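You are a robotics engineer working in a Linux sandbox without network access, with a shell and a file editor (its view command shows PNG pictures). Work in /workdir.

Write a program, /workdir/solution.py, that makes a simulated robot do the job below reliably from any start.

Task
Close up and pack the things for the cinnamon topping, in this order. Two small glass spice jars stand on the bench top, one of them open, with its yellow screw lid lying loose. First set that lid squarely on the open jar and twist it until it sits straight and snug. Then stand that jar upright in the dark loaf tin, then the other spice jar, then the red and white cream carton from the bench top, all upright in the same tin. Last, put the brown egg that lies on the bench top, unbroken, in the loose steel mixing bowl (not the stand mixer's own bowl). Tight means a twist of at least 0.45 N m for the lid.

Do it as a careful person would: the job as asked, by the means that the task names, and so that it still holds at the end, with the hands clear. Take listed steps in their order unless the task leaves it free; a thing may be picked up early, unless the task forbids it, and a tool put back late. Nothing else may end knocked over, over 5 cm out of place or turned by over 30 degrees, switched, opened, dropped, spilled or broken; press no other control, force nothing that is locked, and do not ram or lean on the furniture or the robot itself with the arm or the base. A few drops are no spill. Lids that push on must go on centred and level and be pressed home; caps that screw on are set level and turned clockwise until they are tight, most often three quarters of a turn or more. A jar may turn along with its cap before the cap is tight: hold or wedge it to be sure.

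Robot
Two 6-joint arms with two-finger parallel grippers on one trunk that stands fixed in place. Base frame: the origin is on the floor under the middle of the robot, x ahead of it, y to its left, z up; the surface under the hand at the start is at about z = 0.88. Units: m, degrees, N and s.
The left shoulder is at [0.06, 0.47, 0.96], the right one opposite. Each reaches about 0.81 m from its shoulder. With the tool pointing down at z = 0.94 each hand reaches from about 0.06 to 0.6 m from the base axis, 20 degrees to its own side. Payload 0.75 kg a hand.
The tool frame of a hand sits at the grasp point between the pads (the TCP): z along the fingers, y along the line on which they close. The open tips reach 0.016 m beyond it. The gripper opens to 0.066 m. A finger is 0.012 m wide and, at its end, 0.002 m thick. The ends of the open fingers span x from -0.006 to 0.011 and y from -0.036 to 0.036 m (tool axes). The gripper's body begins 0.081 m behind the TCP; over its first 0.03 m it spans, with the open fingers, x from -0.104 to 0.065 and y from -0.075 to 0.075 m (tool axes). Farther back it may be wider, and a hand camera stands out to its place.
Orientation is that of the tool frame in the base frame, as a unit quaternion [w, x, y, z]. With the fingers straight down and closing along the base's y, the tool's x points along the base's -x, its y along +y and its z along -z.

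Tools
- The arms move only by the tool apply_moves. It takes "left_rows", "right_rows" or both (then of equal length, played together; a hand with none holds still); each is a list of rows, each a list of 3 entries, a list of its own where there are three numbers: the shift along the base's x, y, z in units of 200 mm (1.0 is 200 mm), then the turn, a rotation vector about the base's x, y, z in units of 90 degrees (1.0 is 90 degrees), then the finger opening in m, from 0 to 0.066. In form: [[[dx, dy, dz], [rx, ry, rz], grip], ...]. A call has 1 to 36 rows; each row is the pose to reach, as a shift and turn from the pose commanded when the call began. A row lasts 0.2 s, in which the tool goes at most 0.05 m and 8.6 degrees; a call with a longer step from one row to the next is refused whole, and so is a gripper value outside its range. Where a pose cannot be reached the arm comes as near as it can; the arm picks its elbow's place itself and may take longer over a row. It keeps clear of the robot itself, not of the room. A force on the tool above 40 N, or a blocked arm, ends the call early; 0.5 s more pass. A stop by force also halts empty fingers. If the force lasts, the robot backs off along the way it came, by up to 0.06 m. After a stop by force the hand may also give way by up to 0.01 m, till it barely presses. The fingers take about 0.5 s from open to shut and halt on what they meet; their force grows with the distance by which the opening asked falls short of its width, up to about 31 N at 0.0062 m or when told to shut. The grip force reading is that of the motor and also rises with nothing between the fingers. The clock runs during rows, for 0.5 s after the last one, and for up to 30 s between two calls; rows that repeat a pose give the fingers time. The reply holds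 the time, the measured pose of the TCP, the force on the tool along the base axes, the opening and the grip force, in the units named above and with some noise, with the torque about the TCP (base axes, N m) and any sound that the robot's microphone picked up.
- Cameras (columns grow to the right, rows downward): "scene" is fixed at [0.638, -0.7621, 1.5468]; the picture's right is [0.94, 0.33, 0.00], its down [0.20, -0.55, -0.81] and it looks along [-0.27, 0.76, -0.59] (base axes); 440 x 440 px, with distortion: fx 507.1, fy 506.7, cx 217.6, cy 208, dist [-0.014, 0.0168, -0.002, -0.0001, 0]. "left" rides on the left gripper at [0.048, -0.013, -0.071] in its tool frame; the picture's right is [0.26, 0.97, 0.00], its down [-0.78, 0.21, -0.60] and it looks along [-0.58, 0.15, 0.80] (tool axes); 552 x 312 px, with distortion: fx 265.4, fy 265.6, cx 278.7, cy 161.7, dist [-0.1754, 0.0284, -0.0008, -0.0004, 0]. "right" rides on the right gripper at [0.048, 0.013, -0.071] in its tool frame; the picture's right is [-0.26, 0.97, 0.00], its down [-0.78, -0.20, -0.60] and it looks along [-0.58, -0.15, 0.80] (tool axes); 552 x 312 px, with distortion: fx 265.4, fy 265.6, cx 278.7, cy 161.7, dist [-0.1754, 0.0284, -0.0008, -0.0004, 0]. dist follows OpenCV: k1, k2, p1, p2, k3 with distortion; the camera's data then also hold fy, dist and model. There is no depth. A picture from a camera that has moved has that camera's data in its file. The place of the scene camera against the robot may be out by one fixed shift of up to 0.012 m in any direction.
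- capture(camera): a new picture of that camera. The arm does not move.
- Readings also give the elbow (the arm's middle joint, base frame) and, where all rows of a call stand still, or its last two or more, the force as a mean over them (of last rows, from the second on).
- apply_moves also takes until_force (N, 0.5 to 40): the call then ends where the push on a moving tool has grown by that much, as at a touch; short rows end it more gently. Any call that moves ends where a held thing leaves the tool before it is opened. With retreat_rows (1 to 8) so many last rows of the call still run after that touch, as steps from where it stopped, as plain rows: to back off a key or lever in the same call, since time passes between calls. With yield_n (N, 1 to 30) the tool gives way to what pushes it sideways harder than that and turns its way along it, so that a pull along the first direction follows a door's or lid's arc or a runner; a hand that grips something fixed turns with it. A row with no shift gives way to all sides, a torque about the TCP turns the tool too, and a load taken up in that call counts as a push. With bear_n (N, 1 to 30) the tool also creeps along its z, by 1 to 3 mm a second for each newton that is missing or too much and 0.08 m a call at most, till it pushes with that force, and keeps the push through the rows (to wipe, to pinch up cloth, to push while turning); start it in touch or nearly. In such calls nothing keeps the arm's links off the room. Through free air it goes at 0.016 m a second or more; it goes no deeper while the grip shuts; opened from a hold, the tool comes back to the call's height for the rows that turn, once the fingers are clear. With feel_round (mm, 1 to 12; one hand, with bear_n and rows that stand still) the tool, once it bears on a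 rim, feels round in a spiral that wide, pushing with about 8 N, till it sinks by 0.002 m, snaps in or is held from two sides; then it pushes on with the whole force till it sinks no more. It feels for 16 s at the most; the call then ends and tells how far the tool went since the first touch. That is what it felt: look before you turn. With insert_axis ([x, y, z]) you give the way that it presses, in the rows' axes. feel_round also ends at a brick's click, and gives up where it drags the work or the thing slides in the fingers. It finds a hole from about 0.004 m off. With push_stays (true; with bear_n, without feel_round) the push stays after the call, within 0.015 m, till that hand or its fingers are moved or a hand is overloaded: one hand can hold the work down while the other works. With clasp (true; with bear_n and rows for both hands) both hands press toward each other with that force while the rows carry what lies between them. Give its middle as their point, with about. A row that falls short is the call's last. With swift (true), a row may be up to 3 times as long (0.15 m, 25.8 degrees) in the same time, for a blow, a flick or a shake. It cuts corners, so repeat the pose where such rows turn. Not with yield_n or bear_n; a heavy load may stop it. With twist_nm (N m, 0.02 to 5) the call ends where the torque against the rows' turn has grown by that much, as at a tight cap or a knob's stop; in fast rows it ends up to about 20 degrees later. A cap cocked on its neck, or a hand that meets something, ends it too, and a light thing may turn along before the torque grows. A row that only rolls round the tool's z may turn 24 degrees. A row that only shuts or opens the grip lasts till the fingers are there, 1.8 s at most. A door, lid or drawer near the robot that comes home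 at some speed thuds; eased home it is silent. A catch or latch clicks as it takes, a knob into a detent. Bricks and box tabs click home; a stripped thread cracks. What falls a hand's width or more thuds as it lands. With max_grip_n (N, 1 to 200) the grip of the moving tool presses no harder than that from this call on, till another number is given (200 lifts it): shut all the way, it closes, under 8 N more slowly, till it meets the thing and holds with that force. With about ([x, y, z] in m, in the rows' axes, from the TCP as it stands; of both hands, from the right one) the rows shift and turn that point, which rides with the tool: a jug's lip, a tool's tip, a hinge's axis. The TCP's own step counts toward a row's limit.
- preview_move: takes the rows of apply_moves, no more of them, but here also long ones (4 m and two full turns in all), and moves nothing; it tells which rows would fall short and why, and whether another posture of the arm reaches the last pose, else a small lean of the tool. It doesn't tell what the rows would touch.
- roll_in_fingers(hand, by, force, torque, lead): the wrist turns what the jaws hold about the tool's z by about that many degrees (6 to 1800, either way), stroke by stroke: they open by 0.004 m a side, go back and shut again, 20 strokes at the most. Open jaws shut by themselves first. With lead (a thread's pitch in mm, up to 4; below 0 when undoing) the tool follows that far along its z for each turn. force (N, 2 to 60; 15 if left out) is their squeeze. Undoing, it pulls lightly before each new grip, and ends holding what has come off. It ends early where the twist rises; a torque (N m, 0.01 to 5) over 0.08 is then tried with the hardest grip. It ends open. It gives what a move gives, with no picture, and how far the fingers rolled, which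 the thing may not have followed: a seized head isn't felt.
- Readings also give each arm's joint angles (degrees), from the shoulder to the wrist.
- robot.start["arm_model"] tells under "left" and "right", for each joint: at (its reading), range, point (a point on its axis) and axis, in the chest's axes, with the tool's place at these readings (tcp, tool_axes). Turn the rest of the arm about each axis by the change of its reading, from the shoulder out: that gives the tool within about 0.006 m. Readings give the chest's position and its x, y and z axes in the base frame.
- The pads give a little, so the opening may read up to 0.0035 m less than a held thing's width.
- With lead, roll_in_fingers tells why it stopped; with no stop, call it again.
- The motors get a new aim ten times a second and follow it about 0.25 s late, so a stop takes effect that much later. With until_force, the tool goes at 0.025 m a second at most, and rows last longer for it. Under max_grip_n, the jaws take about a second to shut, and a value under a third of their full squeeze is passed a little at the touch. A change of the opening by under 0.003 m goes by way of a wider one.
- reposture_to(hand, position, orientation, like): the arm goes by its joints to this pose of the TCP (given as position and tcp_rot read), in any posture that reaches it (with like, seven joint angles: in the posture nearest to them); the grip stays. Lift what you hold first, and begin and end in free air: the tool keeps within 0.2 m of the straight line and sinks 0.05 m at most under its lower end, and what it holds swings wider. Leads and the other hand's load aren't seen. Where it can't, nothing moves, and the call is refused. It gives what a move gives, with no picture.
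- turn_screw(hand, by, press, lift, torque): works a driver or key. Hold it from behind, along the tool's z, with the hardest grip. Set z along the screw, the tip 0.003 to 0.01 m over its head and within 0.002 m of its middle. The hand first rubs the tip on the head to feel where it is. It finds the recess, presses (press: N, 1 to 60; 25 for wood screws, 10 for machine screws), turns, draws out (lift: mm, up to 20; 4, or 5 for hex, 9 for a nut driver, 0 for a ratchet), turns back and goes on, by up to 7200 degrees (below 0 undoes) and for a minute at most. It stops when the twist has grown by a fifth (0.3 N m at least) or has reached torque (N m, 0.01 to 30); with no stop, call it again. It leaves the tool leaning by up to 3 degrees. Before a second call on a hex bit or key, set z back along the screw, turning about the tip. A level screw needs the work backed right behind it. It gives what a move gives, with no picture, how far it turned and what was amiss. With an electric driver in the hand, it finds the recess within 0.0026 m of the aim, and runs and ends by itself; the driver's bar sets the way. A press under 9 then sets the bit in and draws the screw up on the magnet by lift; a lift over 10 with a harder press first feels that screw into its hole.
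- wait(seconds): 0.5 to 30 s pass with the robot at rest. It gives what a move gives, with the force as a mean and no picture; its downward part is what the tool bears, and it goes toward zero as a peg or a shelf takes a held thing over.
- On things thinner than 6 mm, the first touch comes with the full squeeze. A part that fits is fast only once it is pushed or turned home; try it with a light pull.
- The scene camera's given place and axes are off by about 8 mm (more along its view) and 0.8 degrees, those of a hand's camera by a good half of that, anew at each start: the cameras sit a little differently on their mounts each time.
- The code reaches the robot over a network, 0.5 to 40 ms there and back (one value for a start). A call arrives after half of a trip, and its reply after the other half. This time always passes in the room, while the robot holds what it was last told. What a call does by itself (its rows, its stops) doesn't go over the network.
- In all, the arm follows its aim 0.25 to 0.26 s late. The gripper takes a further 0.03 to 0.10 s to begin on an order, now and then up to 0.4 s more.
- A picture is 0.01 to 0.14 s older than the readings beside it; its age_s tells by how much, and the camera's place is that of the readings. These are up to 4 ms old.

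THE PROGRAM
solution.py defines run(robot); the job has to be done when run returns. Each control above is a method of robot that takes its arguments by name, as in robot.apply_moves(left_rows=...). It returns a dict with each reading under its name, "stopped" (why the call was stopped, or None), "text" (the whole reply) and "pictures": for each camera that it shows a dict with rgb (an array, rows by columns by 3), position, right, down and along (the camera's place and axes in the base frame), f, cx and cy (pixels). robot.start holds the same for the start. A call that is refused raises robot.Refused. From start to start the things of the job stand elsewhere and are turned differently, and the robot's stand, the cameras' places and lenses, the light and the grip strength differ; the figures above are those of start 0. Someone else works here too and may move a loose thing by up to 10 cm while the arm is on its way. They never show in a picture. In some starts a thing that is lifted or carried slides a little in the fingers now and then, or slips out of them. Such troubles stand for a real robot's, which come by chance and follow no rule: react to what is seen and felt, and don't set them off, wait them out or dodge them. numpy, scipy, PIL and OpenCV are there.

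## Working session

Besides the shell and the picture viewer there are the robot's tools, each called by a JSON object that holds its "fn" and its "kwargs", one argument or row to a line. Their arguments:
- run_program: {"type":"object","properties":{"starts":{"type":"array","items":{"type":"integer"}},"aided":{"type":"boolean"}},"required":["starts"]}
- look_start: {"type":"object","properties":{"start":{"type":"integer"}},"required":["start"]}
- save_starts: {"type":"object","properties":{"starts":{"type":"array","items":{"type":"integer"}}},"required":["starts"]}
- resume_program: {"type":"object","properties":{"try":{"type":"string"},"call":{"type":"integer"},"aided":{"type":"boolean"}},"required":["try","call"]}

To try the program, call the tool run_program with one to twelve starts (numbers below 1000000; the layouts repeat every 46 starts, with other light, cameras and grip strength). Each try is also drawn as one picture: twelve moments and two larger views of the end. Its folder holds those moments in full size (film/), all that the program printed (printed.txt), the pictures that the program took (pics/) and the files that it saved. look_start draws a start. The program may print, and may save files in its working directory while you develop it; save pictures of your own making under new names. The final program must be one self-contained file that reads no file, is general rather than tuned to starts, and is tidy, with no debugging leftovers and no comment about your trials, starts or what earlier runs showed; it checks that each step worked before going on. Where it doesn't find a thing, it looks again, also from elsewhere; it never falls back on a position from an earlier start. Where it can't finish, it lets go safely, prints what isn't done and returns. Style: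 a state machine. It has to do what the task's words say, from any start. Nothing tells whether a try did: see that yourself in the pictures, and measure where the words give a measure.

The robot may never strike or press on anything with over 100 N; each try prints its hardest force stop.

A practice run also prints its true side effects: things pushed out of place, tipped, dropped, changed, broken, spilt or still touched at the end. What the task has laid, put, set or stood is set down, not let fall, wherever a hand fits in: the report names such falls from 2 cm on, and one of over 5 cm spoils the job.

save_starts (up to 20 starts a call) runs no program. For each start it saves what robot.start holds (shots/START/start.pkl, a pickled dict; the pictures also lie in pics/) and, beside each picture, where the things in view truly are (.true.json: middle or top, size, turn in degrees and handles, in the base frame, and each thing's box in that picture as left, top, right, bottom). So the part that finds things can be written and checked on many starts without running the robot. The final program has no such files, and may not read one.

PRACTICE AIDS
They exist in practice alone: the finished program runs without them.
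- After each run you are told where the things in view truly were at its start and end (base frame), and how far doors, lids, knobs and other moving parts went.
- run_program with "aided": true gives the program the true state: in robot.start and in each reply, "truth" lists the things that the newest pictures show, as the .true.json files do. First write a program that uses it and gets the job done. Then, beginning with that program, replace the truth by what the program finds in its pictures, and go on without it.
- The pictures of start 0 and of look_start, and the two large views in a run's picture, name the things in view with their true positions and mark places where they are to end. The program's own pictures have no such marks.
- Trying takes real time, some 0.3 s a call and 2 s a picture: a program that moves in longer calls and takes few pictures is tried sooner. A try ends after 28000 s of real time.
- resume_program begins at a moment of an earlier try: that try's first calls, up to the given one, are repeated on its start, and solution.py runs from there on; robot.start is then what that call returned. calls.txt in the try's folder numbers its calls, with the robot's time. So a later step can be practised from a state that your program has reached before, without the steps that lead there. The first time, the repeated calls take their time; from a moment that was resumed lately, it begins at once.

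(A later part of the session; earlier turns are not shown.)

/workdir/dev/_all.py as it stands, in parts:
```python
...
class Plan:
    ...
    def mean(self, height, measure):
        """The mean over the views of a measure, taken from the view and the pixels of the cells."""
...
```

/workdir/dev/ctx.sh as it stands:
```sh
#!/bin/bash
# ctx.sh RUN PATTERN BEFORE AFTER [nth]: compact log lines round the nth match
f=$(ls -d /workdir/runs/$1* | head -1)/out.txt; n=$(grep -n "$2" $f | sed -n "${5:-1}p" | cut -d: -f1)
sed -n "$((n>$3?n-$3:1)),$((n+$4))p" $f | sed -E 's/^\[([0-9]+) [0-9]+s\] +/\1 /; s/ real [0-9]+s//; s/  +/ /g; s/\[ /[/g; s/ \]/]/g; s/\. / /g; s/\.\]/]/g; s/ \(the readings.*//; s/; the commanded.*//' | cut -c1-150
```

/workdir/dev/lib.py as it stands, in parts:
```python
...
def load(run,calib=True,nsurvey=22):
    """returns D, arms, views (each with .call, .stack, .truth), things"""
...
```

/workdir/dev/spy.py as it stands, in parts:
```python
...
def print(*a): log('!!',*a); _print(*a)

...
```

```bash
cd /workdir/dev && cat > t31.py <<'E'
import pickle,numpy as np
O=pickle.load(open('stays.pkl','rb'))
for o in O:
    M=np.array(o['marks']) if o['marks'] else np.zeros((1,6))
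    o['old']=M[:,0].max()
    out=M[:,4]/np.maximum(M[:,5],.3)
    o['con']=(M[:,0]-out).max(); o['conm']=(M[:,0]-out).mean(); o['con2']=(M[:,0]-M[:,2]/np.maximum(M[:,3],.3)).max()
P=[o for o in O if not o['neg'] and not o['err']>.016 and not (o['run'].startswith('024') and np.isnan(o['err']))]; N=[o for o in O if o['neg'] and not o['run'].startswith('024')]
q=lambda L,k,ps:np.percentile([o[k] for o in L],ps).round(2) if L else None
for name in ['open jar','other jar','lid','carton','egg','tin','bowl']:
  for inv in (False,True):
    p=[o for o in P if o['name']==name and o['inv']==inv and o['show']]; n=[o for o in N if o['name']==name and o['inv']==inv and o['show']]
    if not p: continue
    print(name,inv,len(p),len(n))
    for k in ('stayed','sight','old','con','con2'): print('   ',k,q(p,k,[0,5,20,50]),q(n,k,[50,80,95,100]))
print('low positives')
for o in P:
    if o['stayed']<.4 or o['stayed']<o['moved']-.15: print(o['run'],o['call'],o['kind'],o['name'],o['inv'],o['show'],len(o['views']),*(f"{k} {o[k]:.2f}" for k in('stayed','sight','moved','old','con','con2','err')))
print('high neg')
for o in N:
    if o['stayed']>.25 and o['stayed']>o['moved']-.15 or o['con']>.5: print(o['run'],o['call'],o['kind'],o['name'],o['inv'],o['show'],len(o['views']),*(f"{k} {o[k]:.2f}" for k in('stayed','sight','moved','old','con','con2','shift')))
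E
python3 t31.py
```

```text
open jar False 76 49
    stayed [0.18 0.47 0.5  0.61] [0.19 0.24 0.33 0.35]
    sight [0.28 0.46 0.5  0.58] [0.22 0.29 0.34 0.39]
    old [0.   0.15 0.54 0.87] [0.02 0.13 0.39 0.59]
    con [-0.    0.09  0.48  0.73] [-0.03  0.01  0.11  0.38]
    con2 [-0.1   0.07  0.48  0.67] [-0.01  0.    0.23  0.38]
open jar True 89 73
    stayed [0.29 0.45 0.5  0.56] [0.1  0.14 0.16 0.19]
    sight [0.37 0.46 0.5  0.57] [0.11 0.15 0.17 0.2 ]
    old [0.09 0.82 1.   1.  ] [0.   0.   0.   0.19]
    con [-0.06  0.65  0.72  0.82] [0.   0.   0.   0.05]
    con2 [0.05 0.43 0.53 0.67] [0.   0.   0.   0.08]
other jar False 86 59
    stayed [0.44 0.54 0.58 0.68] [0.14 0.22 0.3  0.38]
    sight [0.42 0.5  0.54 0.65] [0.18 0.24 0.3  0.41]
    old [0.05 0.14 0.28 0.98] [0.   0.   0.29 0.64]
    con [0.05 0.14 0.25 0.89] [-0.04  0.    0.14  0.54]
    con2 [-0.23 -0.05  0.16  0.77] [-0.01  0.    0.07  0.39]
other jar True 37 23
    stayed [0.24 0.29 0.49 0.59] [0.09 0.1  0.11 0.12]
    sight [0.38 0.46 0.51 0.58] [0.1  0.11 0.15 0.15]
    old [0.67 0.88 0.96 1.  ] [0.   0.   0.19 0.44]
    con [0.64 0.65 0.68 0.81] [0.   0.   0.06 0.28]
    con2 [0.24 0.43 0.54 0.67] [0.   0.   0.03 0.19]
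lid False 42 38
    stayed [0.36 0.44 0.47 0.55] [0.05 0.06 0.09 0.18]
    sight [0.36 0.41 0.46 0.57] [0.05 0.07 0.16 0.23]
    old [0.78 1.   1.   1.  ] [0.   0.   0.41 0.46]
    con [0.67 0.78 0.97 1.  ] [0.   0.   0.12 0.31]
    con2 [0.51 0.68 0.75 1.  ] [0.   0.   0.13 0.18]
carton False 95 55
    stayed [0.42 0.56 0.7  0.74] [0.18 0.25 0.3  0.42]
    sight [0.41 0.54 0.66 0.71] [0.22 0.29 0.35 0.44]
    old [0.   0.02 0.04 0.18] [0.   0.12 0.34 0.42]
    con [0.   0.02 0.04 0.18] [-0.02  0.    0.33  0.37]
    con2 [0.   0.02 0.04 0.18] [0.   0.02 0.19 0.33]
carton True 51 15
    stayed [0.59 0.62 0.64 0.68] [0.17 0.19 0.24 0.27]
    sight [0.52 0.56 0.6  0.64] [0.19 0.21 0.23 0.26]
    old [0.03 0.06 0.12 0.22] [0. 0. 0. 0.]
    con [0.03 0.05 0.09 0.22] [-0.02  0.    0.    0.  ]
    con2 [-0.05  0.02  0.07  0.18] [0. 0. 0. 0.]
egg False 90 68
    stayed [0.25 0.44 0.59 0.66] [0.03 0.04 0.06 0.14]
    sight [0.23 0.43 0.58 0.65] [0.03 0.05 0.07 0.15]
    old [0.   0.29 0.59 0.96] [0.   0.09 0.35 0.58]
    con [-0.01  0.28  0.56  0.93] [-0.06  0.    0.18  0.45]
    con2 [-0.03  0.21  0.45  0.82] [-0.01  0.    0.09  0.41]
tin False 117 96
    stayed [0.57 0.63 0.68 0.71] [0.27 0.35 0.45 0.51]
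    sight [0.46 0.58 0.62 0.65] [0.31 0.41 0.54 0.58]
    old [0. 0. 0. 0.] [0. 0. 0. 0.]
    con [0. 0. 0. 0.] [0. 0. 0. 0.]
    con2 [0. 0. 0. 0.] [0. 0. 0. 0.]
bowl False 68 59
    stayed [0.43 0.57 0.64 0.66] [0.23 0.29 0.35 0.43]
    sight [0.42 0.54 0.61 0.63] [0.25 0.34 0.47 0.55]
    old [0. 0. 0. 0.] [0. 0. 0. 0.]
    con [0. 0. 0. 0.] [0. 0. 0. 0.]
    con2 [0. 0. 0. 0.] [0. 0. 0. 0.]
low positives
022_start11 139 track open jar False 1 1 stayed 0.29 sight 0.32 moved 0.35 old 0.94 con 0.69 con2 0.65 err 0.00
022_start14 216 track other jar True 1 1 stayed 0.39 sight 0.38 moved 0.38 old 0.95 con 0.72 con2 0.62 err 0.01
022_start14 216 track egg False 1 1 stayed 0.37 sight 0.36 moved 0.37 old 0.91 con 0.80 con2 0.56 err 0.01
022_start16 304 track other jar True 1 1 stayed 0.29 sight 0.57 moved 0.55 old 1.00 con 0.92 con2 0.83 err 0.01
022_start16 60 track egg False 1 1 stayed 0.34 sight 0.33 moved 0.34 old 0.54 con 0.37 con2 0.26 err 0.01
022_start16 265 track other jar True 1 1 stayed 0.24 sight 0.53 moved 0.54 old 1.00 con 0.89 con2 0.83 err 0.01
022_start16 107 track egg False 1 1 stayed 0.31 sight 0.31 moved 0.30 old 0.73 con 0.54 con2 0.35 err 0.01
022_start16 206 track open jar True 1 1 stayed 0.39 sight 0.37 moved 0.34 old 0.75 con 0.39 con2 0.47 err 0.02
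022_start9 168 track egg False 1 1 stayed 0.37 sight 0.34 moved 0.33 old 0.88 con 0.77 con2 0.63 err 0.00
022_start9 226 track egg False 1 1 stayed 0.25 sight 0.23 moved 0.24 old 0.68 con 0.57 con2 0.44 err 0.00
023_start8 266 track other jar True 1 1 stayed 0.28 sight 0.50 moved 0.49 old 0.96 con 0.64 con2 0.69 err 0.01
023_start8 239 track other jar True 1 1 stayed 0.30 sight 0.54 moved 0.50 old 0.98 con 0.68 con2 0.72 err 0.01
024_start18 155 track lid False 6 6 stayed 0.36 sight 0.61 moved 0.61 old 1.00 con 1.00 con2 0.94 err 0.01
024_start23 246 track open jar True 2 2 stayed 0.29 sight 0.68 moved 0.61 old 1.00 con 1.00 con2 0.89 err 0.01
024_start24 122 track open jar False 1 1 stayed 0.18 sight 0.28 moved 0.28 old 1.00 con 0.89 con2 0.81 err 0.00
high neg
022_start11 59 track other jar False 1 1 stayed 0.27 sight 0.24 moved 0.31 old 0.00 con -0.02 con2 -0.02 shift 0.10
022_start11 80 track open jar False 1 1 stayed 0.31 sight 0.32 moved 0.36 old 0.59 con 0.38 con2 0.32 shift 0.04
022_start11 294 track bowl False 0 2 stayed 0.25 sight 0.24 moved 0.25 old 0.00 con 0.00 con2 0.00 shift 0.08
022_start11 264 track bowl False 1 1 stayed 0.28 sight 0.26 moved 0.25 old 0.00 con 0.00 con2 0.00 shift 0.09
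022_start11 171 sight open jar False 0 1 stayed 0.34 sight 0.40 moved 0.41 old 0.00 con -0.25 con2 -0.02 shift 0.05
022_start11 281 track bowl False 2 2 stayed 0.32 sight 0.30 moved 0.46 old 0.00 con 0.00 con2 0.00 shift 0.06
022_start11 238 track bowl False 1 1 stayed 0.29 sight 0.26 moved 0.25 old 0.00 con 0.00 con2 0.00 shift 0.06
022_start11 56 track other jar False 1 1 stayed 0.38 sight 0.35 moved 0.31 old 0.00 con -0.18 con2 -0.16 shift 0.06
022_start13 210 track carton False 1 1 stayed 0.28 sight 0.24 moved 0.25 old 0.00 con 0.00 con2 -0.08 shift 0.08
022_start13 100 sight open jar False 1 1 stayed 0.27 sight 0.27 moved 0.35 old 0.00 con -0.00 con2 0.00 shift 0.10
022_start13 95 track carton False 1 1 stayed 0.28 sight 0.30 moved 0.23 old 0.00 con 0.00 con2 -0.16 shift 0.07
022_start13 930 track tin False 3 3 stayed 0.35 sight 0.40 moved 0.39 old 0.00 con 0.00 con2 0.00 shift 0.07
022_start13 514 track other jar False 1 1 stayed 0.30 sight 0.27 moved 0.28 old 0.00 con -0.04 con2 -0.04 shift 0.04
022_start13 818 track other jar False 1 1 stayed 0.25 sight 0.26 moved 0.31 old 0.00 con -0.04 con2 -0.02 shift 0.04
022_start13 412 track tin False 3 3 stayed 0.38 sight 0.33 moved 0.33 old 0.00 con 0.00 con2 0.00 shift 0.09
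022_start13 56 track tin False 1 1 stayed 0.27 sight 0.30 moved 0.23 old 0.00 con 0.00 con2 0.00 shift 0.09
022_start14 71 track open jar False 0 2 stayed 0.26 sight 0.22 moved 0.31 old 0.41 con 0.07 con2 -0.09 shift 0.04
022_start14 177 track bowl False 1 1 stayed 0.28 sight 0.26 moved 0.25 old 0.00 con 0.00 con2 0.00 shift 0.09
022_start14 50 sight open jar False 1 1 stayed 0.26 sight 0.33 moved 0.32 old 0.23 con 0.03 con2 -0.02 shift 0.03
022_start14 98 track tin False 2 2 stayed 0.35 sight 0.39 moved 0.37 old 0.00 con 0.00 con2 0.00 shift 0.06
022_start14 81 track open jar False 0 1 stayed 0.36 sight 0.35 moved 0.32 old 0.00 con -0.09 con2 -0.10 shift 0.09
022_start14 71 track bowl False 1 1 stayed 0.29 sight 0.24 moved 0.23 old 0.00 con 0.00 con2 0.00 shift 0.08
022_start15 223 track carton False 0 1 stayed 0.14 sight 0.12 moved 0.67 old 0.58 con 0.58 con2 0.16 shift 0.03
022_start15 158 track open jar False 2 2 stayed 0.34 sight 0.35 moved 0.35 old 0.00 con 0.00 con2 0.00 shift 0.08
022_start15 120 track tin False 1 1 stayed 0.28 sight 0.39 moved 0.39 old 0.00 con 0.00 con2 0.00 shift 0.06
022_start15 58 track tin False 1 1 stayed 0.26 sight 0.23 moved 0.34 old 0.00 con 0.00 con2 0.00 shift 0.09
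022_start16 181 track bowl False 2 2 stayed 0.28 sight 0.27 moved 0.37 old 0.00 con 0.00 con2 0.00 shift 0.09
022_start16 79 track tin False 1 1 stayed 0.27 sight 0.24 moved 0.34 old 0.00 con 0.00 con2 0.00 shift 0.09
022_start16 218 track tin False 1 1 stayed 0.33 sight 0.40 moved 0.40 old 0.00 con 0.00 con2 0.00 shift 0.04
022_start16 107 track tin False 1 1 stayed 0.30 sight 0.29 moved 0.20 old 0.00 con 0.00 con2 0.00 shift 0.10
022_start16 107 track open jar False 0 1 stayed 0.25 sight 0.26 moved 0.27 old 0.06 con -0.29 con2 -0.41 shift 0.07
022_start16 195 track carton False 1 1 stayed 0.29 sight 0.29 moved 0.25 old 0.00 con -0.09 con2 -0.08 shift 0.05
022_start17 60 track tin False 1 1 stayed 0.27 sight 0.26 moved 0.20 old 0.00 con 0.00 con2 0.00 shift 0.08
022_start17 211 sight bowl False 0 1 stayed 0.30 sight 0.31 moved 0.35 old 0.00 con 0.00 con2 0.00 shift 0.05
022_start17 147 track tin False 0 1 stayed 0.30 sight 0.32 moved 0.32 old 0.00 con 0.00 con2 0.00 shift 0.09
022_start17 69 track tin False 1 1 stayed 0.47 sight 0.43 moved 0.59 old 0.00 con 0.00 con2 0.00 shift 0.04
022_start17 134 track carton False 1 1 stayed 0.27 sight 0.25 moved 0.31 old 0.00 con -0.05 con2 0.00 shift 0.09
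022_start17 71 sight open jar False 1 1 stayed 0.28 sight 0.29 moved 0.29 old 0.04 con -0.10 con2 0.01 shift 0.03
022_start17 195 track tin False 1 1 stayed 0.30 sight 0.29 moved 0.28 old 0.00 con 0.00 con2 0.00 shift 0.09
022_start17 69 track other jar False 1 1 stayed 0.30 sight 0.41 moved 0.71 old 0.64 con 0.54 con2 0.39 shift 0.03
022_start17 144 track tin False 0 1 stayed 0.38 sight 0.35 moved 0.34 old 0.00 con 0.00 con2 0.00 shift 0.09
022_start17 172 track tin False 1 1 stayed 0.29 sight 0.38 moved 0.35 old 0.00 con 0.00 con2 0.00 shift 0.06
022_start8 143 track tin False 1 1 stayed 0.28 sight 0.31 moved 0.33 old 0.00 con 0.00 con2 0.00 shift 0.09
022_start8 268 track bowl False 0 2 stayed 0.27 sight 0.25 moved 0.25 old 0.00 con 0.00 con2 0.00 shift 0.07
022_start8 316 track carton True 1 1 stayed 0.27 sight 0.26 moved 0.23 old 0.00 con -0.08 con2 0.00 shift 0.10
022_start9 213 track tin False 0 2 stayed 0.36 sight 0.31 moved 0.33 old 0.00 con 0.00 con2 0.00 shift 0.03
022_start9 82 track carton False 0 1 stayed 0.19 sight 0.17 moved 0.65 old 0.61 con 0.61 con2 0.49 shift 0.03
022_start9 82 track tin False 2 2 stayed 0.29 sight 0.24 moved 0.32 old 0.00 con 0.00 con2 0.00 shift 0.09
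022_start9 97 sight open jar False 1 1 stayed 0.35 sight 0.39 moved 0.42 old 0.00 con -0.05 con2 -0.11 shift 0.08
022_start9 156 track bowl False 1 1 stayed 0.34 sight 0.40 moved 0.47 old 0.00 con 0.00 con2 0.00 shift 0.03
022_start9 202 track carton False 1 1 stayed 0.27 sight 0.25 moved 0.29 old 0.00 con -0.13 con2 0.00 shift 0.06
022_start9 180 track tin False 1 1 stayed 0.26 sight 0.23 moved 0.22 old 0.00 con 0.00 con2 0.00 shift 0.08
023_start13 147 track tin False 0 1 stayed 0.40 sight 0.35 moved 0.41 old 0.00 con 0.00 con2 0.00 shift 0.05
023_start13 141 track carton False 1 1 stayed 0.31 sight 0.27 moved 0.26 old 0.00 con -0.01 con2 0.00 shift 0.06
023_start13 150 track tin False 0 1 stayed 0.46 sight 0.42 moved 0.58 old 0.00 con 0.00 con2 0.00 shift 0.03
023_start13 94 track carton False 1 1 stayed 0.40 sight 0.38 moved 0.40 old 0.00 con 0.00 con2 0.00 shift 0.08
023_start13 132 track tin False 2 2 stayed 0.37 sight 0.37 moved 0.37 old 0.00 con 0.00 con2 0.00 shift 0.06
023_start13 248 sight bowl False 0 1 stayed 0.36 sight 0.35 moved 0.38 old 0.00 con 0.00 con2 0.00 shift 0.03
023_start13 236 track bowl False 0 2 stayed 0.28 sight 0.25 moved 0.27 old 0.00 con 0.00 con2 0.00 shift 0.07
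023_start13 132 track carton False 1 1 stayed 0.42 sight 0.39 moved 0.37 old 0.08 con 0.08 con2 0.00 shift 0.03
023_start15 107 track tin False 1 1 stayed 0.28 sight 0.28 moved 0.24 old 0.00 con 0.00 con2 0.00 shift 0.09
023_start15 222 track bowl False 1 1 stayed 0.31 sight 0.30 moved 0.32 old 0.00 con 0.00 con2 0.00 shift 0.07
023_start15 95 track tin False 2 2 stayed 0.26 sight 0.26 moved 0.36 old 0.00 con 0.00 con2 0.00 shift 0.08
023_start15 197 track tin False 1 1 stayed 0.28 sight 0.25 moved 0.30 old 0.00 con 0.00 con2 0.00 shift 0.07
023_start15 233 track tin False 1 1 stayed 0.51 sight 0.46 moved 0.57 old 0.00 con 0.00 con2 0.00 shift 0.05
023_start17 239 track bowl False 0 2 stayed 0.36 sight 0.32 moved 0.45 old 0.00 con 0.00 con2 0.00 shift 0.05
023_start17 85 track other jar False 1 1 stayed 0.30 sight 0.28 moved 0.32 old 0.00 con -0.13 con2 -0.13 shift 0.06
023_start17 141 track tin False 1 1 stayed 0.27 sight 0.25 moved 0.23 old 0.00 con 0.00 con2 0.00 shift 0.09
023_start18 172 track tin False 0 1 stayed 0.27 sight 0.39 moved 0.41 old 0.00 con 0.00 con2 0.00 shift 0.09
023_start18 70 track open jar False 1 1 stayed 0.35 sight 0.33 moved 0.29 old 0.01 con -0.14 con2 -0.27 shift 0.08
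023_start18 259 track bowl False 0 1 stayed 0.28 sight 0.34 moved 0.39 old 0.00 con 0.00 con2 0.00 shift 0.07
023_start18 198 track tin False 0 2 stayed 0.28 sight 0.42 moved 0.40 old 0.00 con 0.00 con2 0.00 shift 0.07
023_start18 72 sight open jar False 1 1 stayed 0.25 sight 0.26 moved 0.36 old 0.02 con 0.01 con2 0.01 shift 0.10
023_start18 100 sight open jar False 0 1 stayed 0.27 sight 0.26 moved 0.30 old 0.00 con 0.00 con2 0.00 shift 0.07
023_start19 118 track carton False 1 1 stayed 0.26 sight 0.26 moved 0.27 old 0.00 con -0.01 con2 0.00 shift 0.06
023_start20 225 track tin False 0 1 stayed 0.33 sight 0.31 moved 0.28 old 0.00 con 0.00 con2 0.00 shift 0.07
023_start20 60 track tin False 1 1 stayed 0.35 sight 0.29 moved 0.31 old 0.00 con 0.00 con2 0.00 shift 0.05
023_start21 110 sight open jar False 1 1 stayed 0.27 sight 0.25 moved 0.25 old 0.00 con -0.11 con2 -0.02 shift 0.04
023_start21 90 track tin False 2 2 stayed 0.26 sight 0.23 moved 0.26 old 0.00 con 0.00 con2 0.00 shift 0.09
023_start21 208 track tin False 1 1 stayed 0.33 sight 0.29 moved 0.41 old 0.00 con 0.00 con2 0.00 shift 0.07
023_start21 183 track tin False 1 1 stayed 0.48 sight 0.47 moved 0.43 old 0.00 con 0.00 con2 0.00 shift 0.06
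023_start21 96 track tin False 1 1 stayed 0.30 sight 0.31 moved 0.39 old 0.00 con 0.00 con2 0.00 shift 0.07
023_start21 258 track bowl False 0 2 stayed 0.40 sight 0.34 moved 0.49 old 0.00 con 0.00 con2 0.00 shift 0.04
023_start21 70 track bowl False 1 1 stayed 0.27 sight 0.24 moved 0.31 old 0.00 con 0.00 con2 0.00 shift 0.07
023_start21 231 track bowl False 0 1 stayed 0.26 sight 0.25 moved 0.30 old 0.00 con 0.00 con2 0.00 shift 0.09
023_start21 70 track tin False 2 2 stayed 0.26 sight 0.22 moved 0.29 old 0.00 con 0.00 con2 0.00 shift 0.08
023_start21 88 track tin False 2 2 stayed 0.44 sight 0.41 moved 0.55 old 0.00 con 0.00 con2 0.00 shift 0.03
023_start8 59 track other jar False 1 1 stayed 0.35 sight 0.33 moved 0.30 old 0.01 con -0.21 con2 -0.15 shift 0.05
023_start8 130 track bowl False 0 1 stayed 0.26 sight 0.26 moved 0.28 old 0.00 con 0.00 con2 0.00 shift 0.09
023_start8 59 track lid False 0 2 stayed 0.00 sight 0.00 moved 0.00 old 0.92 con 0.66 con2 0.41 shift 0.05
023_start8 176 track carton False 1 1 stayed 0.25 sight 0.28 moved 0.31 old 0.00 con -0.07 con2 -0.08 shift 0.05
023_start8 176 track tin False 1 1 stayed 0.33 sight 0.29 moved 0.43 old 0.00 con 0.00 con2 0.00 shift 0.06
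023_start8 130 track tin False 1 1 stayed 0.29 sight 0.30 moved 0.29 old 0.00 con 0.00 con2 0.00 shift 0.07
023_start8 84 track tin False 1 1 stayed 0.25 sight 0.32 moved 0.33 old 0.00 con 0.00 con2 0.00 shift 0.07
```

```bash
cd /workdir/dev && cat > t32.py <<'E'
import pickle,numpy as np,glob
O=pickle.load(open('stays.pkl','rb'))
P=[o for o in O if not o['neg'] and not o['err']>.016 and not (o['run'].startswith('024') and np.isnan(o['err']))]; N=[o for o in O if o['neg'] and not o['run'].startswith('024')]
q=lambda L,k,ps:np.percentile([o[k] for o in L],ps).round(2) if L else None
for name in ['open jar','other jar','lid','carton','egg','tin','bowl']:
    p=[o for o in P if o['name']==name and o['kind']=='track' and not o['show']]; n=[o for o in N if o['name']==name and o['kind']=='track' and not o['show']]
    print(name,'track noshow',len(p),q(p,'stayed',[0,5,20,50]),q(n,'stayed',[50,80,95,100]))
    n=[o for o in N if o['name']==name and o['kind']=='sight']; S=[]
    for d in glob.glob('/workdir/runs/02[1-3]*/out.txt'):
        S+=[float(l.split(' s0')[1][:3]) for l in open(d) if f' sight {name} ' in l]
    print('    sight',len(S),np.sort(S)[:12],np.median(S) if S else 0,'neg',np.sort([o['sight'] for o in n])[-6:].round(2))
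E
python3 t32.py; cd ..; dev/ctx.sh 024_start23 'stays egg False 0.01' 16 14 1;  dev/ctx.sh 024_start23 'stays open jar False 1.0' 24 1 1
```

```text
open jar track noshow 10 [0.48 0.49 0.55 0.66] [0.13 0.22 0.29 0.36]
    sight 125 [0.   0.   0.   0.22 0.27 0.39 0.39 0.41 0.41 0.43 0.43 0.44] 0.6 neg [0.29 0.31 0.33 0.33 0.39 0.4 ]
other jar track noshow 0 None [0.08 0.18 0.19 0.19]
    sight 25 [0.67 0.68 0.71 0.72 0.74 0.74 0.74 0.76 0.76 0.77 0.77 0.77] 0.77 neg [0.09 0.11 0.11 0.12 0.2  0.24]
lid track noshow 0 None [0.03 0.03 0.03 0.03]
    sight 51 [0.   0.08 0.14 0.16 0.36 0.39 0.44 0.46 0.47 0.48 0.48 0.48] 0.64 neg [0.05 0.05 0.06 0.06 0.06 0.07]
carton track noshow 0 None [0.11 0.14 0.18 0.19]
    sight 22 [0.39 0.48 0.49 0.5  0.51 0.52 0.52 0.53 0.54 0.54 0.54 0.55] 0.545 neg [0.14 0.16 0.19 0.22 0.24 0.25]
egg track noshow 0 None [0.02 0.03 0.05 0.06]
    sight 22 [0.44 0.52 0.55 0.59 0.61 0.62 0.63 0.64 0.64 0.65 0.66 0.66] 0.66 neg [0.02 0.03 0.03 0.07]
tin track noshow 18 [0.57 0.59 0.62 0.67] [0.27 0.34 0.4  0.46]
    sight 0 [] 0 neg []
bowl track noshow 20 [0.54 0.57 0.59 0.62] [0.26 0.28 0.35 0.4 ]
    sight 28 [0.35 0.41 0.42 0.43 0.46 0.49 0.5  0.51 0.51 0.52 0.53 0.53] 0.54 neg [0.2  0.21 0.22 0.25 0.31 0.35]
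361 l [0.269 0.3809 1.1727] err [-1 0.9 2.8] 0.4 F [6 -1 11] w 0.0659 
361 find bowl 9 [0.5996 -0.1721 0.8837] tilt0 s0.66
362 r [0.5844 -0.1786 1.0404] err [-1.5 0.1 -0.5] 0.5 F [-5 -3 1] w 0.041 
363 truth egg [0.581, -0.18, 1.031] -26.0 116
363 load egg [363] w 0.041 slid(tool) [0.3 -0.7 1.2] [0 -5.1 -0] [0.5894 -0.1746 1.0177] tilt23 s0.49 
364 track bowl [363, 364] d [2 -1 -1] 0.69 wide [2 -1 -1] 0.63
365 r [0.5868 -0.1813 1.0402] err [0.8 -1.6 -1.8] 0.4 F [-22 -12 -10] w 0.041 
366 r [0.5894 -0.1807 0.9301] err [-0 -0.9 1.4] 0.5 F [-4 -2 2] w 0.041 
367 r [0.588 -0.1808 0.9135] err [0.2 0.5 5.6] 0.5 F [15 8 14] w 0.041 press 
369 grip r 0.055 w 0.055 0.1 [0.587 -0.1788 0.9158] 
370 r [0.5864 -0.179 1.0473] err [1.4 0.8 3] 0.2 F [-2 -0 -10] w 0.055 
370 == review egg
371 truth egg [0.569, -0.172, 0.903] -31.0 98
372 l [0.2702 0.3804 1.1688] err [0.2 0.3 -1.2] 0.2 F [6 -0 9] w 0.0659 
373 r [0.267 -0.3789 1.1683] err [-3 1.1 -1.7] 0.2 F [6 4 8] w 0.055 
375 track egg [371] d [-1 -0 1] 0.03 wide [-20 2 0] 0.26
375 stays egg False 0.01
375 SEARCH egg True
376 l [0.4223 0.0607 1.1727] err [2.6 -0.1 -2.7] 0.5 F [-17 19 -18] w 0.0659 
378 l [0.2678 0.3808 1.1728] err [-2.2 0.8 2.8] 0.7 F [7 0 10] w 0.0659 
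380 r [0.3147 -0.1026 1.1749] err [0.4 1 -0.8] 0.3 F [-7 -21 -17] w 0.055 
382 r [0.4379 -0.2781 1.1657] err [-0.8 -1.9 2.8] 0.2 F [15 8 12] w 0.055 
384 r [0.5329 -0.4556 1.1729] err [1.7 1.8 -2.8] 0.4 F [-25 5 -19] w 0.055 
386 r [0.27 -0.3817 1.1707] err [-0 -1.6 0.7] 0.6 F [6 1 10] w 0.055 
387 stays egg True 0.85
387 == choose egg
387 == pick bowl
387 plan right cost 5.5 lean 48 h 0.088 q [29 17 97 -44 27 85] goal [0.7065 -0.1187 0.8817]
388 r [0.5376 -0.2597 1.0026] err [-1.6 0.8 -2.3] 0.5 F [-4 0 4] w 0.03 
389 sight bowl [389] d [-3.2 0.2 1.3] [0.5963 -0.1719 0.885] tilt0 s0.49 
390 r [0.5371 -0.2598 1.0092] err [1.1 0.5 2.9] 0.6 F [15 10 2] w 0.03 
188 l [0.2694 0.3819 1.1725] err [-0.6 1.8 2.5] 0.5 F [8 -2 8] w 0.0659 
189 track tin [187, 189] d [1 3 1] 0.20 wide [30 -4 -2] 0.25
189 stays tin False 0.0
189 find tin 2 [0.4926 0.049 0.8848] tilt0 s0.78
189 stays egg True 1.0
190 r [0.493 -0.024 1.0387] err [-1.5 0.7 -1.4] 0.4 F [-19 -16 -8] w 0.0402 
191 truth spice jar [0.489, -0.028, 1.017] 161.0 4
191 truth lid [0.489, -0.025, 1.062] -10.0 4
191 load open jar [191] w 0.0402 slid(tool) [-1.2 -0.4 0.8] [0 -1.5 -0] [0.4904 -0.024 0.9669] tilt2 s0.54 
192 track tin [192] d [3 -3 -2] 0.73 wide [2 -2 -2] 0.65
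192 == set_down open jar
193 r [0.4948 -0.0249 1.0391] err [0.1 0.2 0.3] 0.3 F [22 19 4] w 0.0402 
194 r [0.4947 -0.0267 0.9912] err [0 -1.6 0.5] 0.3 F [3 3 6] w 0.0402 
195 r [0.4943 -0.0236 0.978] err [-0.4 1.5 -0.6] 0.2 F [6 3 5] w 0.0402 
196 r [0.4952 -0.0256 0.9582] err [0.5 -0.5 0.6] 0.3 F [4 4 5] w 0.0402 press 
197 r [0.4954 -0.0252 0.9561] err [0.7 -0.2 3.5] 0.3 F [6 5 8] w 0.0402 press 
198 r [0.4965 -0.0245 0.9561] err [1.8 0.5 8.5] 0.8 F [5 3 8] w 0.0402 press 
200 grip r 0.0542 w 0.0538 0.0 [0.4956 -0.0245 0.9562] 
201 r [0.4958 -0.0232 1.0352] err [0.1 1.1 3.8] 0.4 F [0 0 -8] w 0.0538 
201 == review open jar
202 truth spice jar [0.491, -0.03, 0.934] 160.0 0
202 truth lid [0.491, -0.03, 0.979] -10.0 0
203 r [0.2711 -0.3805 1.1699] err [1 -0.4 -0.1] 0.4 F [8 3 8] w 0.0538 
205 track open jar [202, 204] d [-0 -5 1] 0.52 wide [1 -5 -3] 0.70
205 stays open jar False 1.0
205 SEARCH open jar True
```

```bash
cd /workdir; dev/ctx.sh 024_start18 'stays lid False 1.0' 10 60 1 | grep -v '^[0-9]* l \['; dev/ctx.sh 024_start18 '== find_neck' 10 4 1
```

```text
132 r [0.3395 -0.0454 0.995] err [0.2 -0.8 4.3] 0.2 F [15 24 7] w 0.0376 press 
133 r [0.3391 -0.0433 0.9936] err [-0.2 1.3 7.9] 1.0 F [8 11 18] w 0.0376 press 
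135 grip r 0.0516 w 0.0516 0.0 [0.3382 -0.0442 0.9947] 
136 r [0.3391 -0.0446 1.0695] err [0.9 -0.4 -0.2] 0.2 F [4 7 6] w 0.0516 
136 == review lid
137 truth spice jar [0.33, -0.051, 0.93] 80.0 0
137 truth lid [0.33, -0.051, 0.977] -91.0 0
139 r [0.2702 -0.3809 1.1716] err [0.2 -0.9 1.6] 0.2 F [9 -0 9] w 0.0516 
141 track lid [137, 140] d [-3 -2 2] 0.14 wide [-6 -9 -1] 0.70
141 stays lid False 1.0
141 SEARCH lid True
148 r [0.221 -0.0802 1.1512] err [-2.1 1.5 -0.2] 0.2 F [1 3 5] w 0.0516 
150 r [0.2842 -0.1527 1.1513] err [1.7 -0.3 -0] 0.2 F [10 15 11] w 0.0516 
152 r [0.3887 -0.2306 1.1623] err [-0.2 -1 -0.5] 0.1 F [-4 -3 -2] w 0.0516 
154 r [0.2698 -0.3798 1.1714] err [-0.2 0.3 1.4] 0.2 F [8 0 10] w 0.0516 
155 track lid [143, 145, 147, 149, 151, 153] d [-6 -6 0] 0.36 wide [-6 -9 -1] 0.61
155 stays lid False 1.0
155 find lid 7 [0.3317 -0.0539 0.971] tilt0 s0.61
155 stays egg True 0.99
155 == choose lid
155 == hold_jar lid
158 sight open jar [158] d [-6.6 -7.1 1.2] [0.3315 -0.0524 0.8844] tilt0 s0.58 
162 grip l 0.0 w 0.0396 30.1 [0.3321 -0.0534 0.9258] 
163 == tighten open jar
164 r [0.331 -0.0528 1.0302] err [-0.4 0.5 -0.1] 0.5 F [-14 -20 -10] w 0.0596 
165 sight open jar [165] d [1.8 -0.9 -0.9] [0.3331 -0.0542 0.8834] tilt0 s0.58 
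166 r [0.3339 -0.0557 1.0005] err [0.7 -1.5 -0.9] 0.2 F [15 23 5] w 0.0596 
167 r [0.3331 -0.0549 0.9886] err [-0.1 -0.7 -0.9] 0.2 F [-4 -8 -1] w 0.0596 
168 grip r 0.0 w 0.0372 29.7 [0.3326 -0.0542 0.9885] 
169 r [0.3328 -0.0539 0.9881] err [0.1 0.3 7.6] 0.4 F [9 11 20] w 0.0372 press 
170 spin (45, 3) q5 -89.8 [0.3329 -0.0536 0.9874] Tz 0.08 -0.04 w 0.0372 
171 spin (45, 3) q5 -44.6 [0.3331 -0.0535 0.987] Tz 0.07 -0.04 w 0.0372 
172 spin (45, 3) q5 0.4 [0.3335 -0.0532 0.9865] Tz 0.08 -0.08 w 0.0372 
173 spin (45, 3) q5 45.2 [0.3339 -0.0535 0.986] Tz 0.07 -0.07 w 0.0372 
174 spin (45, 3) q5 90.4 [0.334 -0.054 0.9855] Tz 0.09 -0.11 w 0.0372 
175 spin (45, 3) q5 122.7 [0.3337 -0.0542 0.9852] Tz -0.02 -0.47 w 0.0372 stopped in row 12 (right hand): the torq
176 spin (2.5, 2.5) q5 122.9 [0.3336 -0.0542 0.9852] Tz 0.48 -0.54 w 0.0372 
177 spin (2.5, 2.5) q5 125.5 [0.3324 -0.0541 0.9853] Tz 0.53 -0.46 w 0.0372 
178 spin (2.5, 2.5) q5 127.2 [0.3324 -0.0542 0.9852] Tz 0.72 -0.72 w 0.0372 
180 grip r 0.051199999999999996 w 0.0512 0.0 [0.3331 -0.0541 0.9868] 
181 r [0.3337 -0.0532 1.0736] err [0.5 0.8 11.8] 1.5 F [-15 -23 -14] w 0.0512 
181 turned 257.00000000000006 tight True
181 == release_jar open jar
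182 r [0.2696 -0.3813 1.1686] err [-0.4 -1.3 -1.4] 0.5 F [9 2 10] w 0.0512 
185 grip l 0.066 w 0.066 0.1 [0.3374 -0.0544 0.9247] 
186 == review open jar
187 truth spice jar [0.334, -0.051, 0.93] 78.0 0
187 truth lid [0.334, -0.051, 0.975] 9.0 0
191 track open jar [187, 190] d [-3 2 0] 0.67 wide [-2 2 2] 0.58
191 stays egg True 0.97
191 == choose open jar
191 == pick open jar
191 plan right cost 7.1 lean 30 h 0.068 q [52 14 99 18 41 -34] goal [0.4928 -0.0759 0.8875]
193 r [0.3265 -0.0916 1.0158] err [-1.6 0.3 0.5] 0.5 F [1 0 6] w 0.0632 
194 sight open jar [194] d [-1.4 -0 1.6] [0.3365 -0.055 0.8841] tilt0 s0.67 
195 r [0.3362 -0.061 0.9625] err [1.3 0.2 0] 0.2 F [-9 -12 -0] w 0.0632 
196 r [0.3364 -0.0549 0.9527] err [-0.1 0.5 0.6] 0.2 F [-7 -12 0] w 0.0632 
197 grip r 0.0 w 0.0424 30.3 [0.3372 -0.0537 0.9529] 
198 r [0.3403 -0.0547 1.0378] err [2.4 0.7 -3.7] 0.8 F [0 2 -12] w 0.0424 
75 r [0.3419 -0.0436 0.9384] err [0.7 -0.5 5] 0.4 F [0 0 9] w 0.0416 press 
77 grip r 0.0556 w 0.0556 0.2 [0.3417 -0.044 0.9384] 
78 r [0.3417 -0.0446 1.0156] err [0 -0.6 2.2] 0.6 F [0 1 -8] w 0.0556 
78 == review open jar
79 truth spice jar [0.337, -0.043, 0.93] 81.0 0
80 r [0.2701 -0.3805 1.1698] err [0.1 -0.5 -0.2] 0.3 F [10 2 9] w 0.0556 
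82 track open jar [79, 81] d [-0 -2 2] 0.67 wide [1 -2 -0] 0.62
82 stays egg True 0.43
82 == choose open jar
82 INJECT ['lid'] [0.039 -0.077 0]
82 == find_neck lid
83 r [0.3381 -0.0457 1.0185] err [-0.9 -0.7 -1.1] 0.2 F [-13 -22 -10] w 0.0596 
84 sight open jar [84] d [0.9 -2.1 0.4] [0.3399 -0.0471 0.8839] tilt0 s0.65 
84 == pick lid
84 plan right cost 7.7 lean 0 h 0.022 q [38 20 93 -0 67 -7] goal [0.339 -0.045 0.9725]
```

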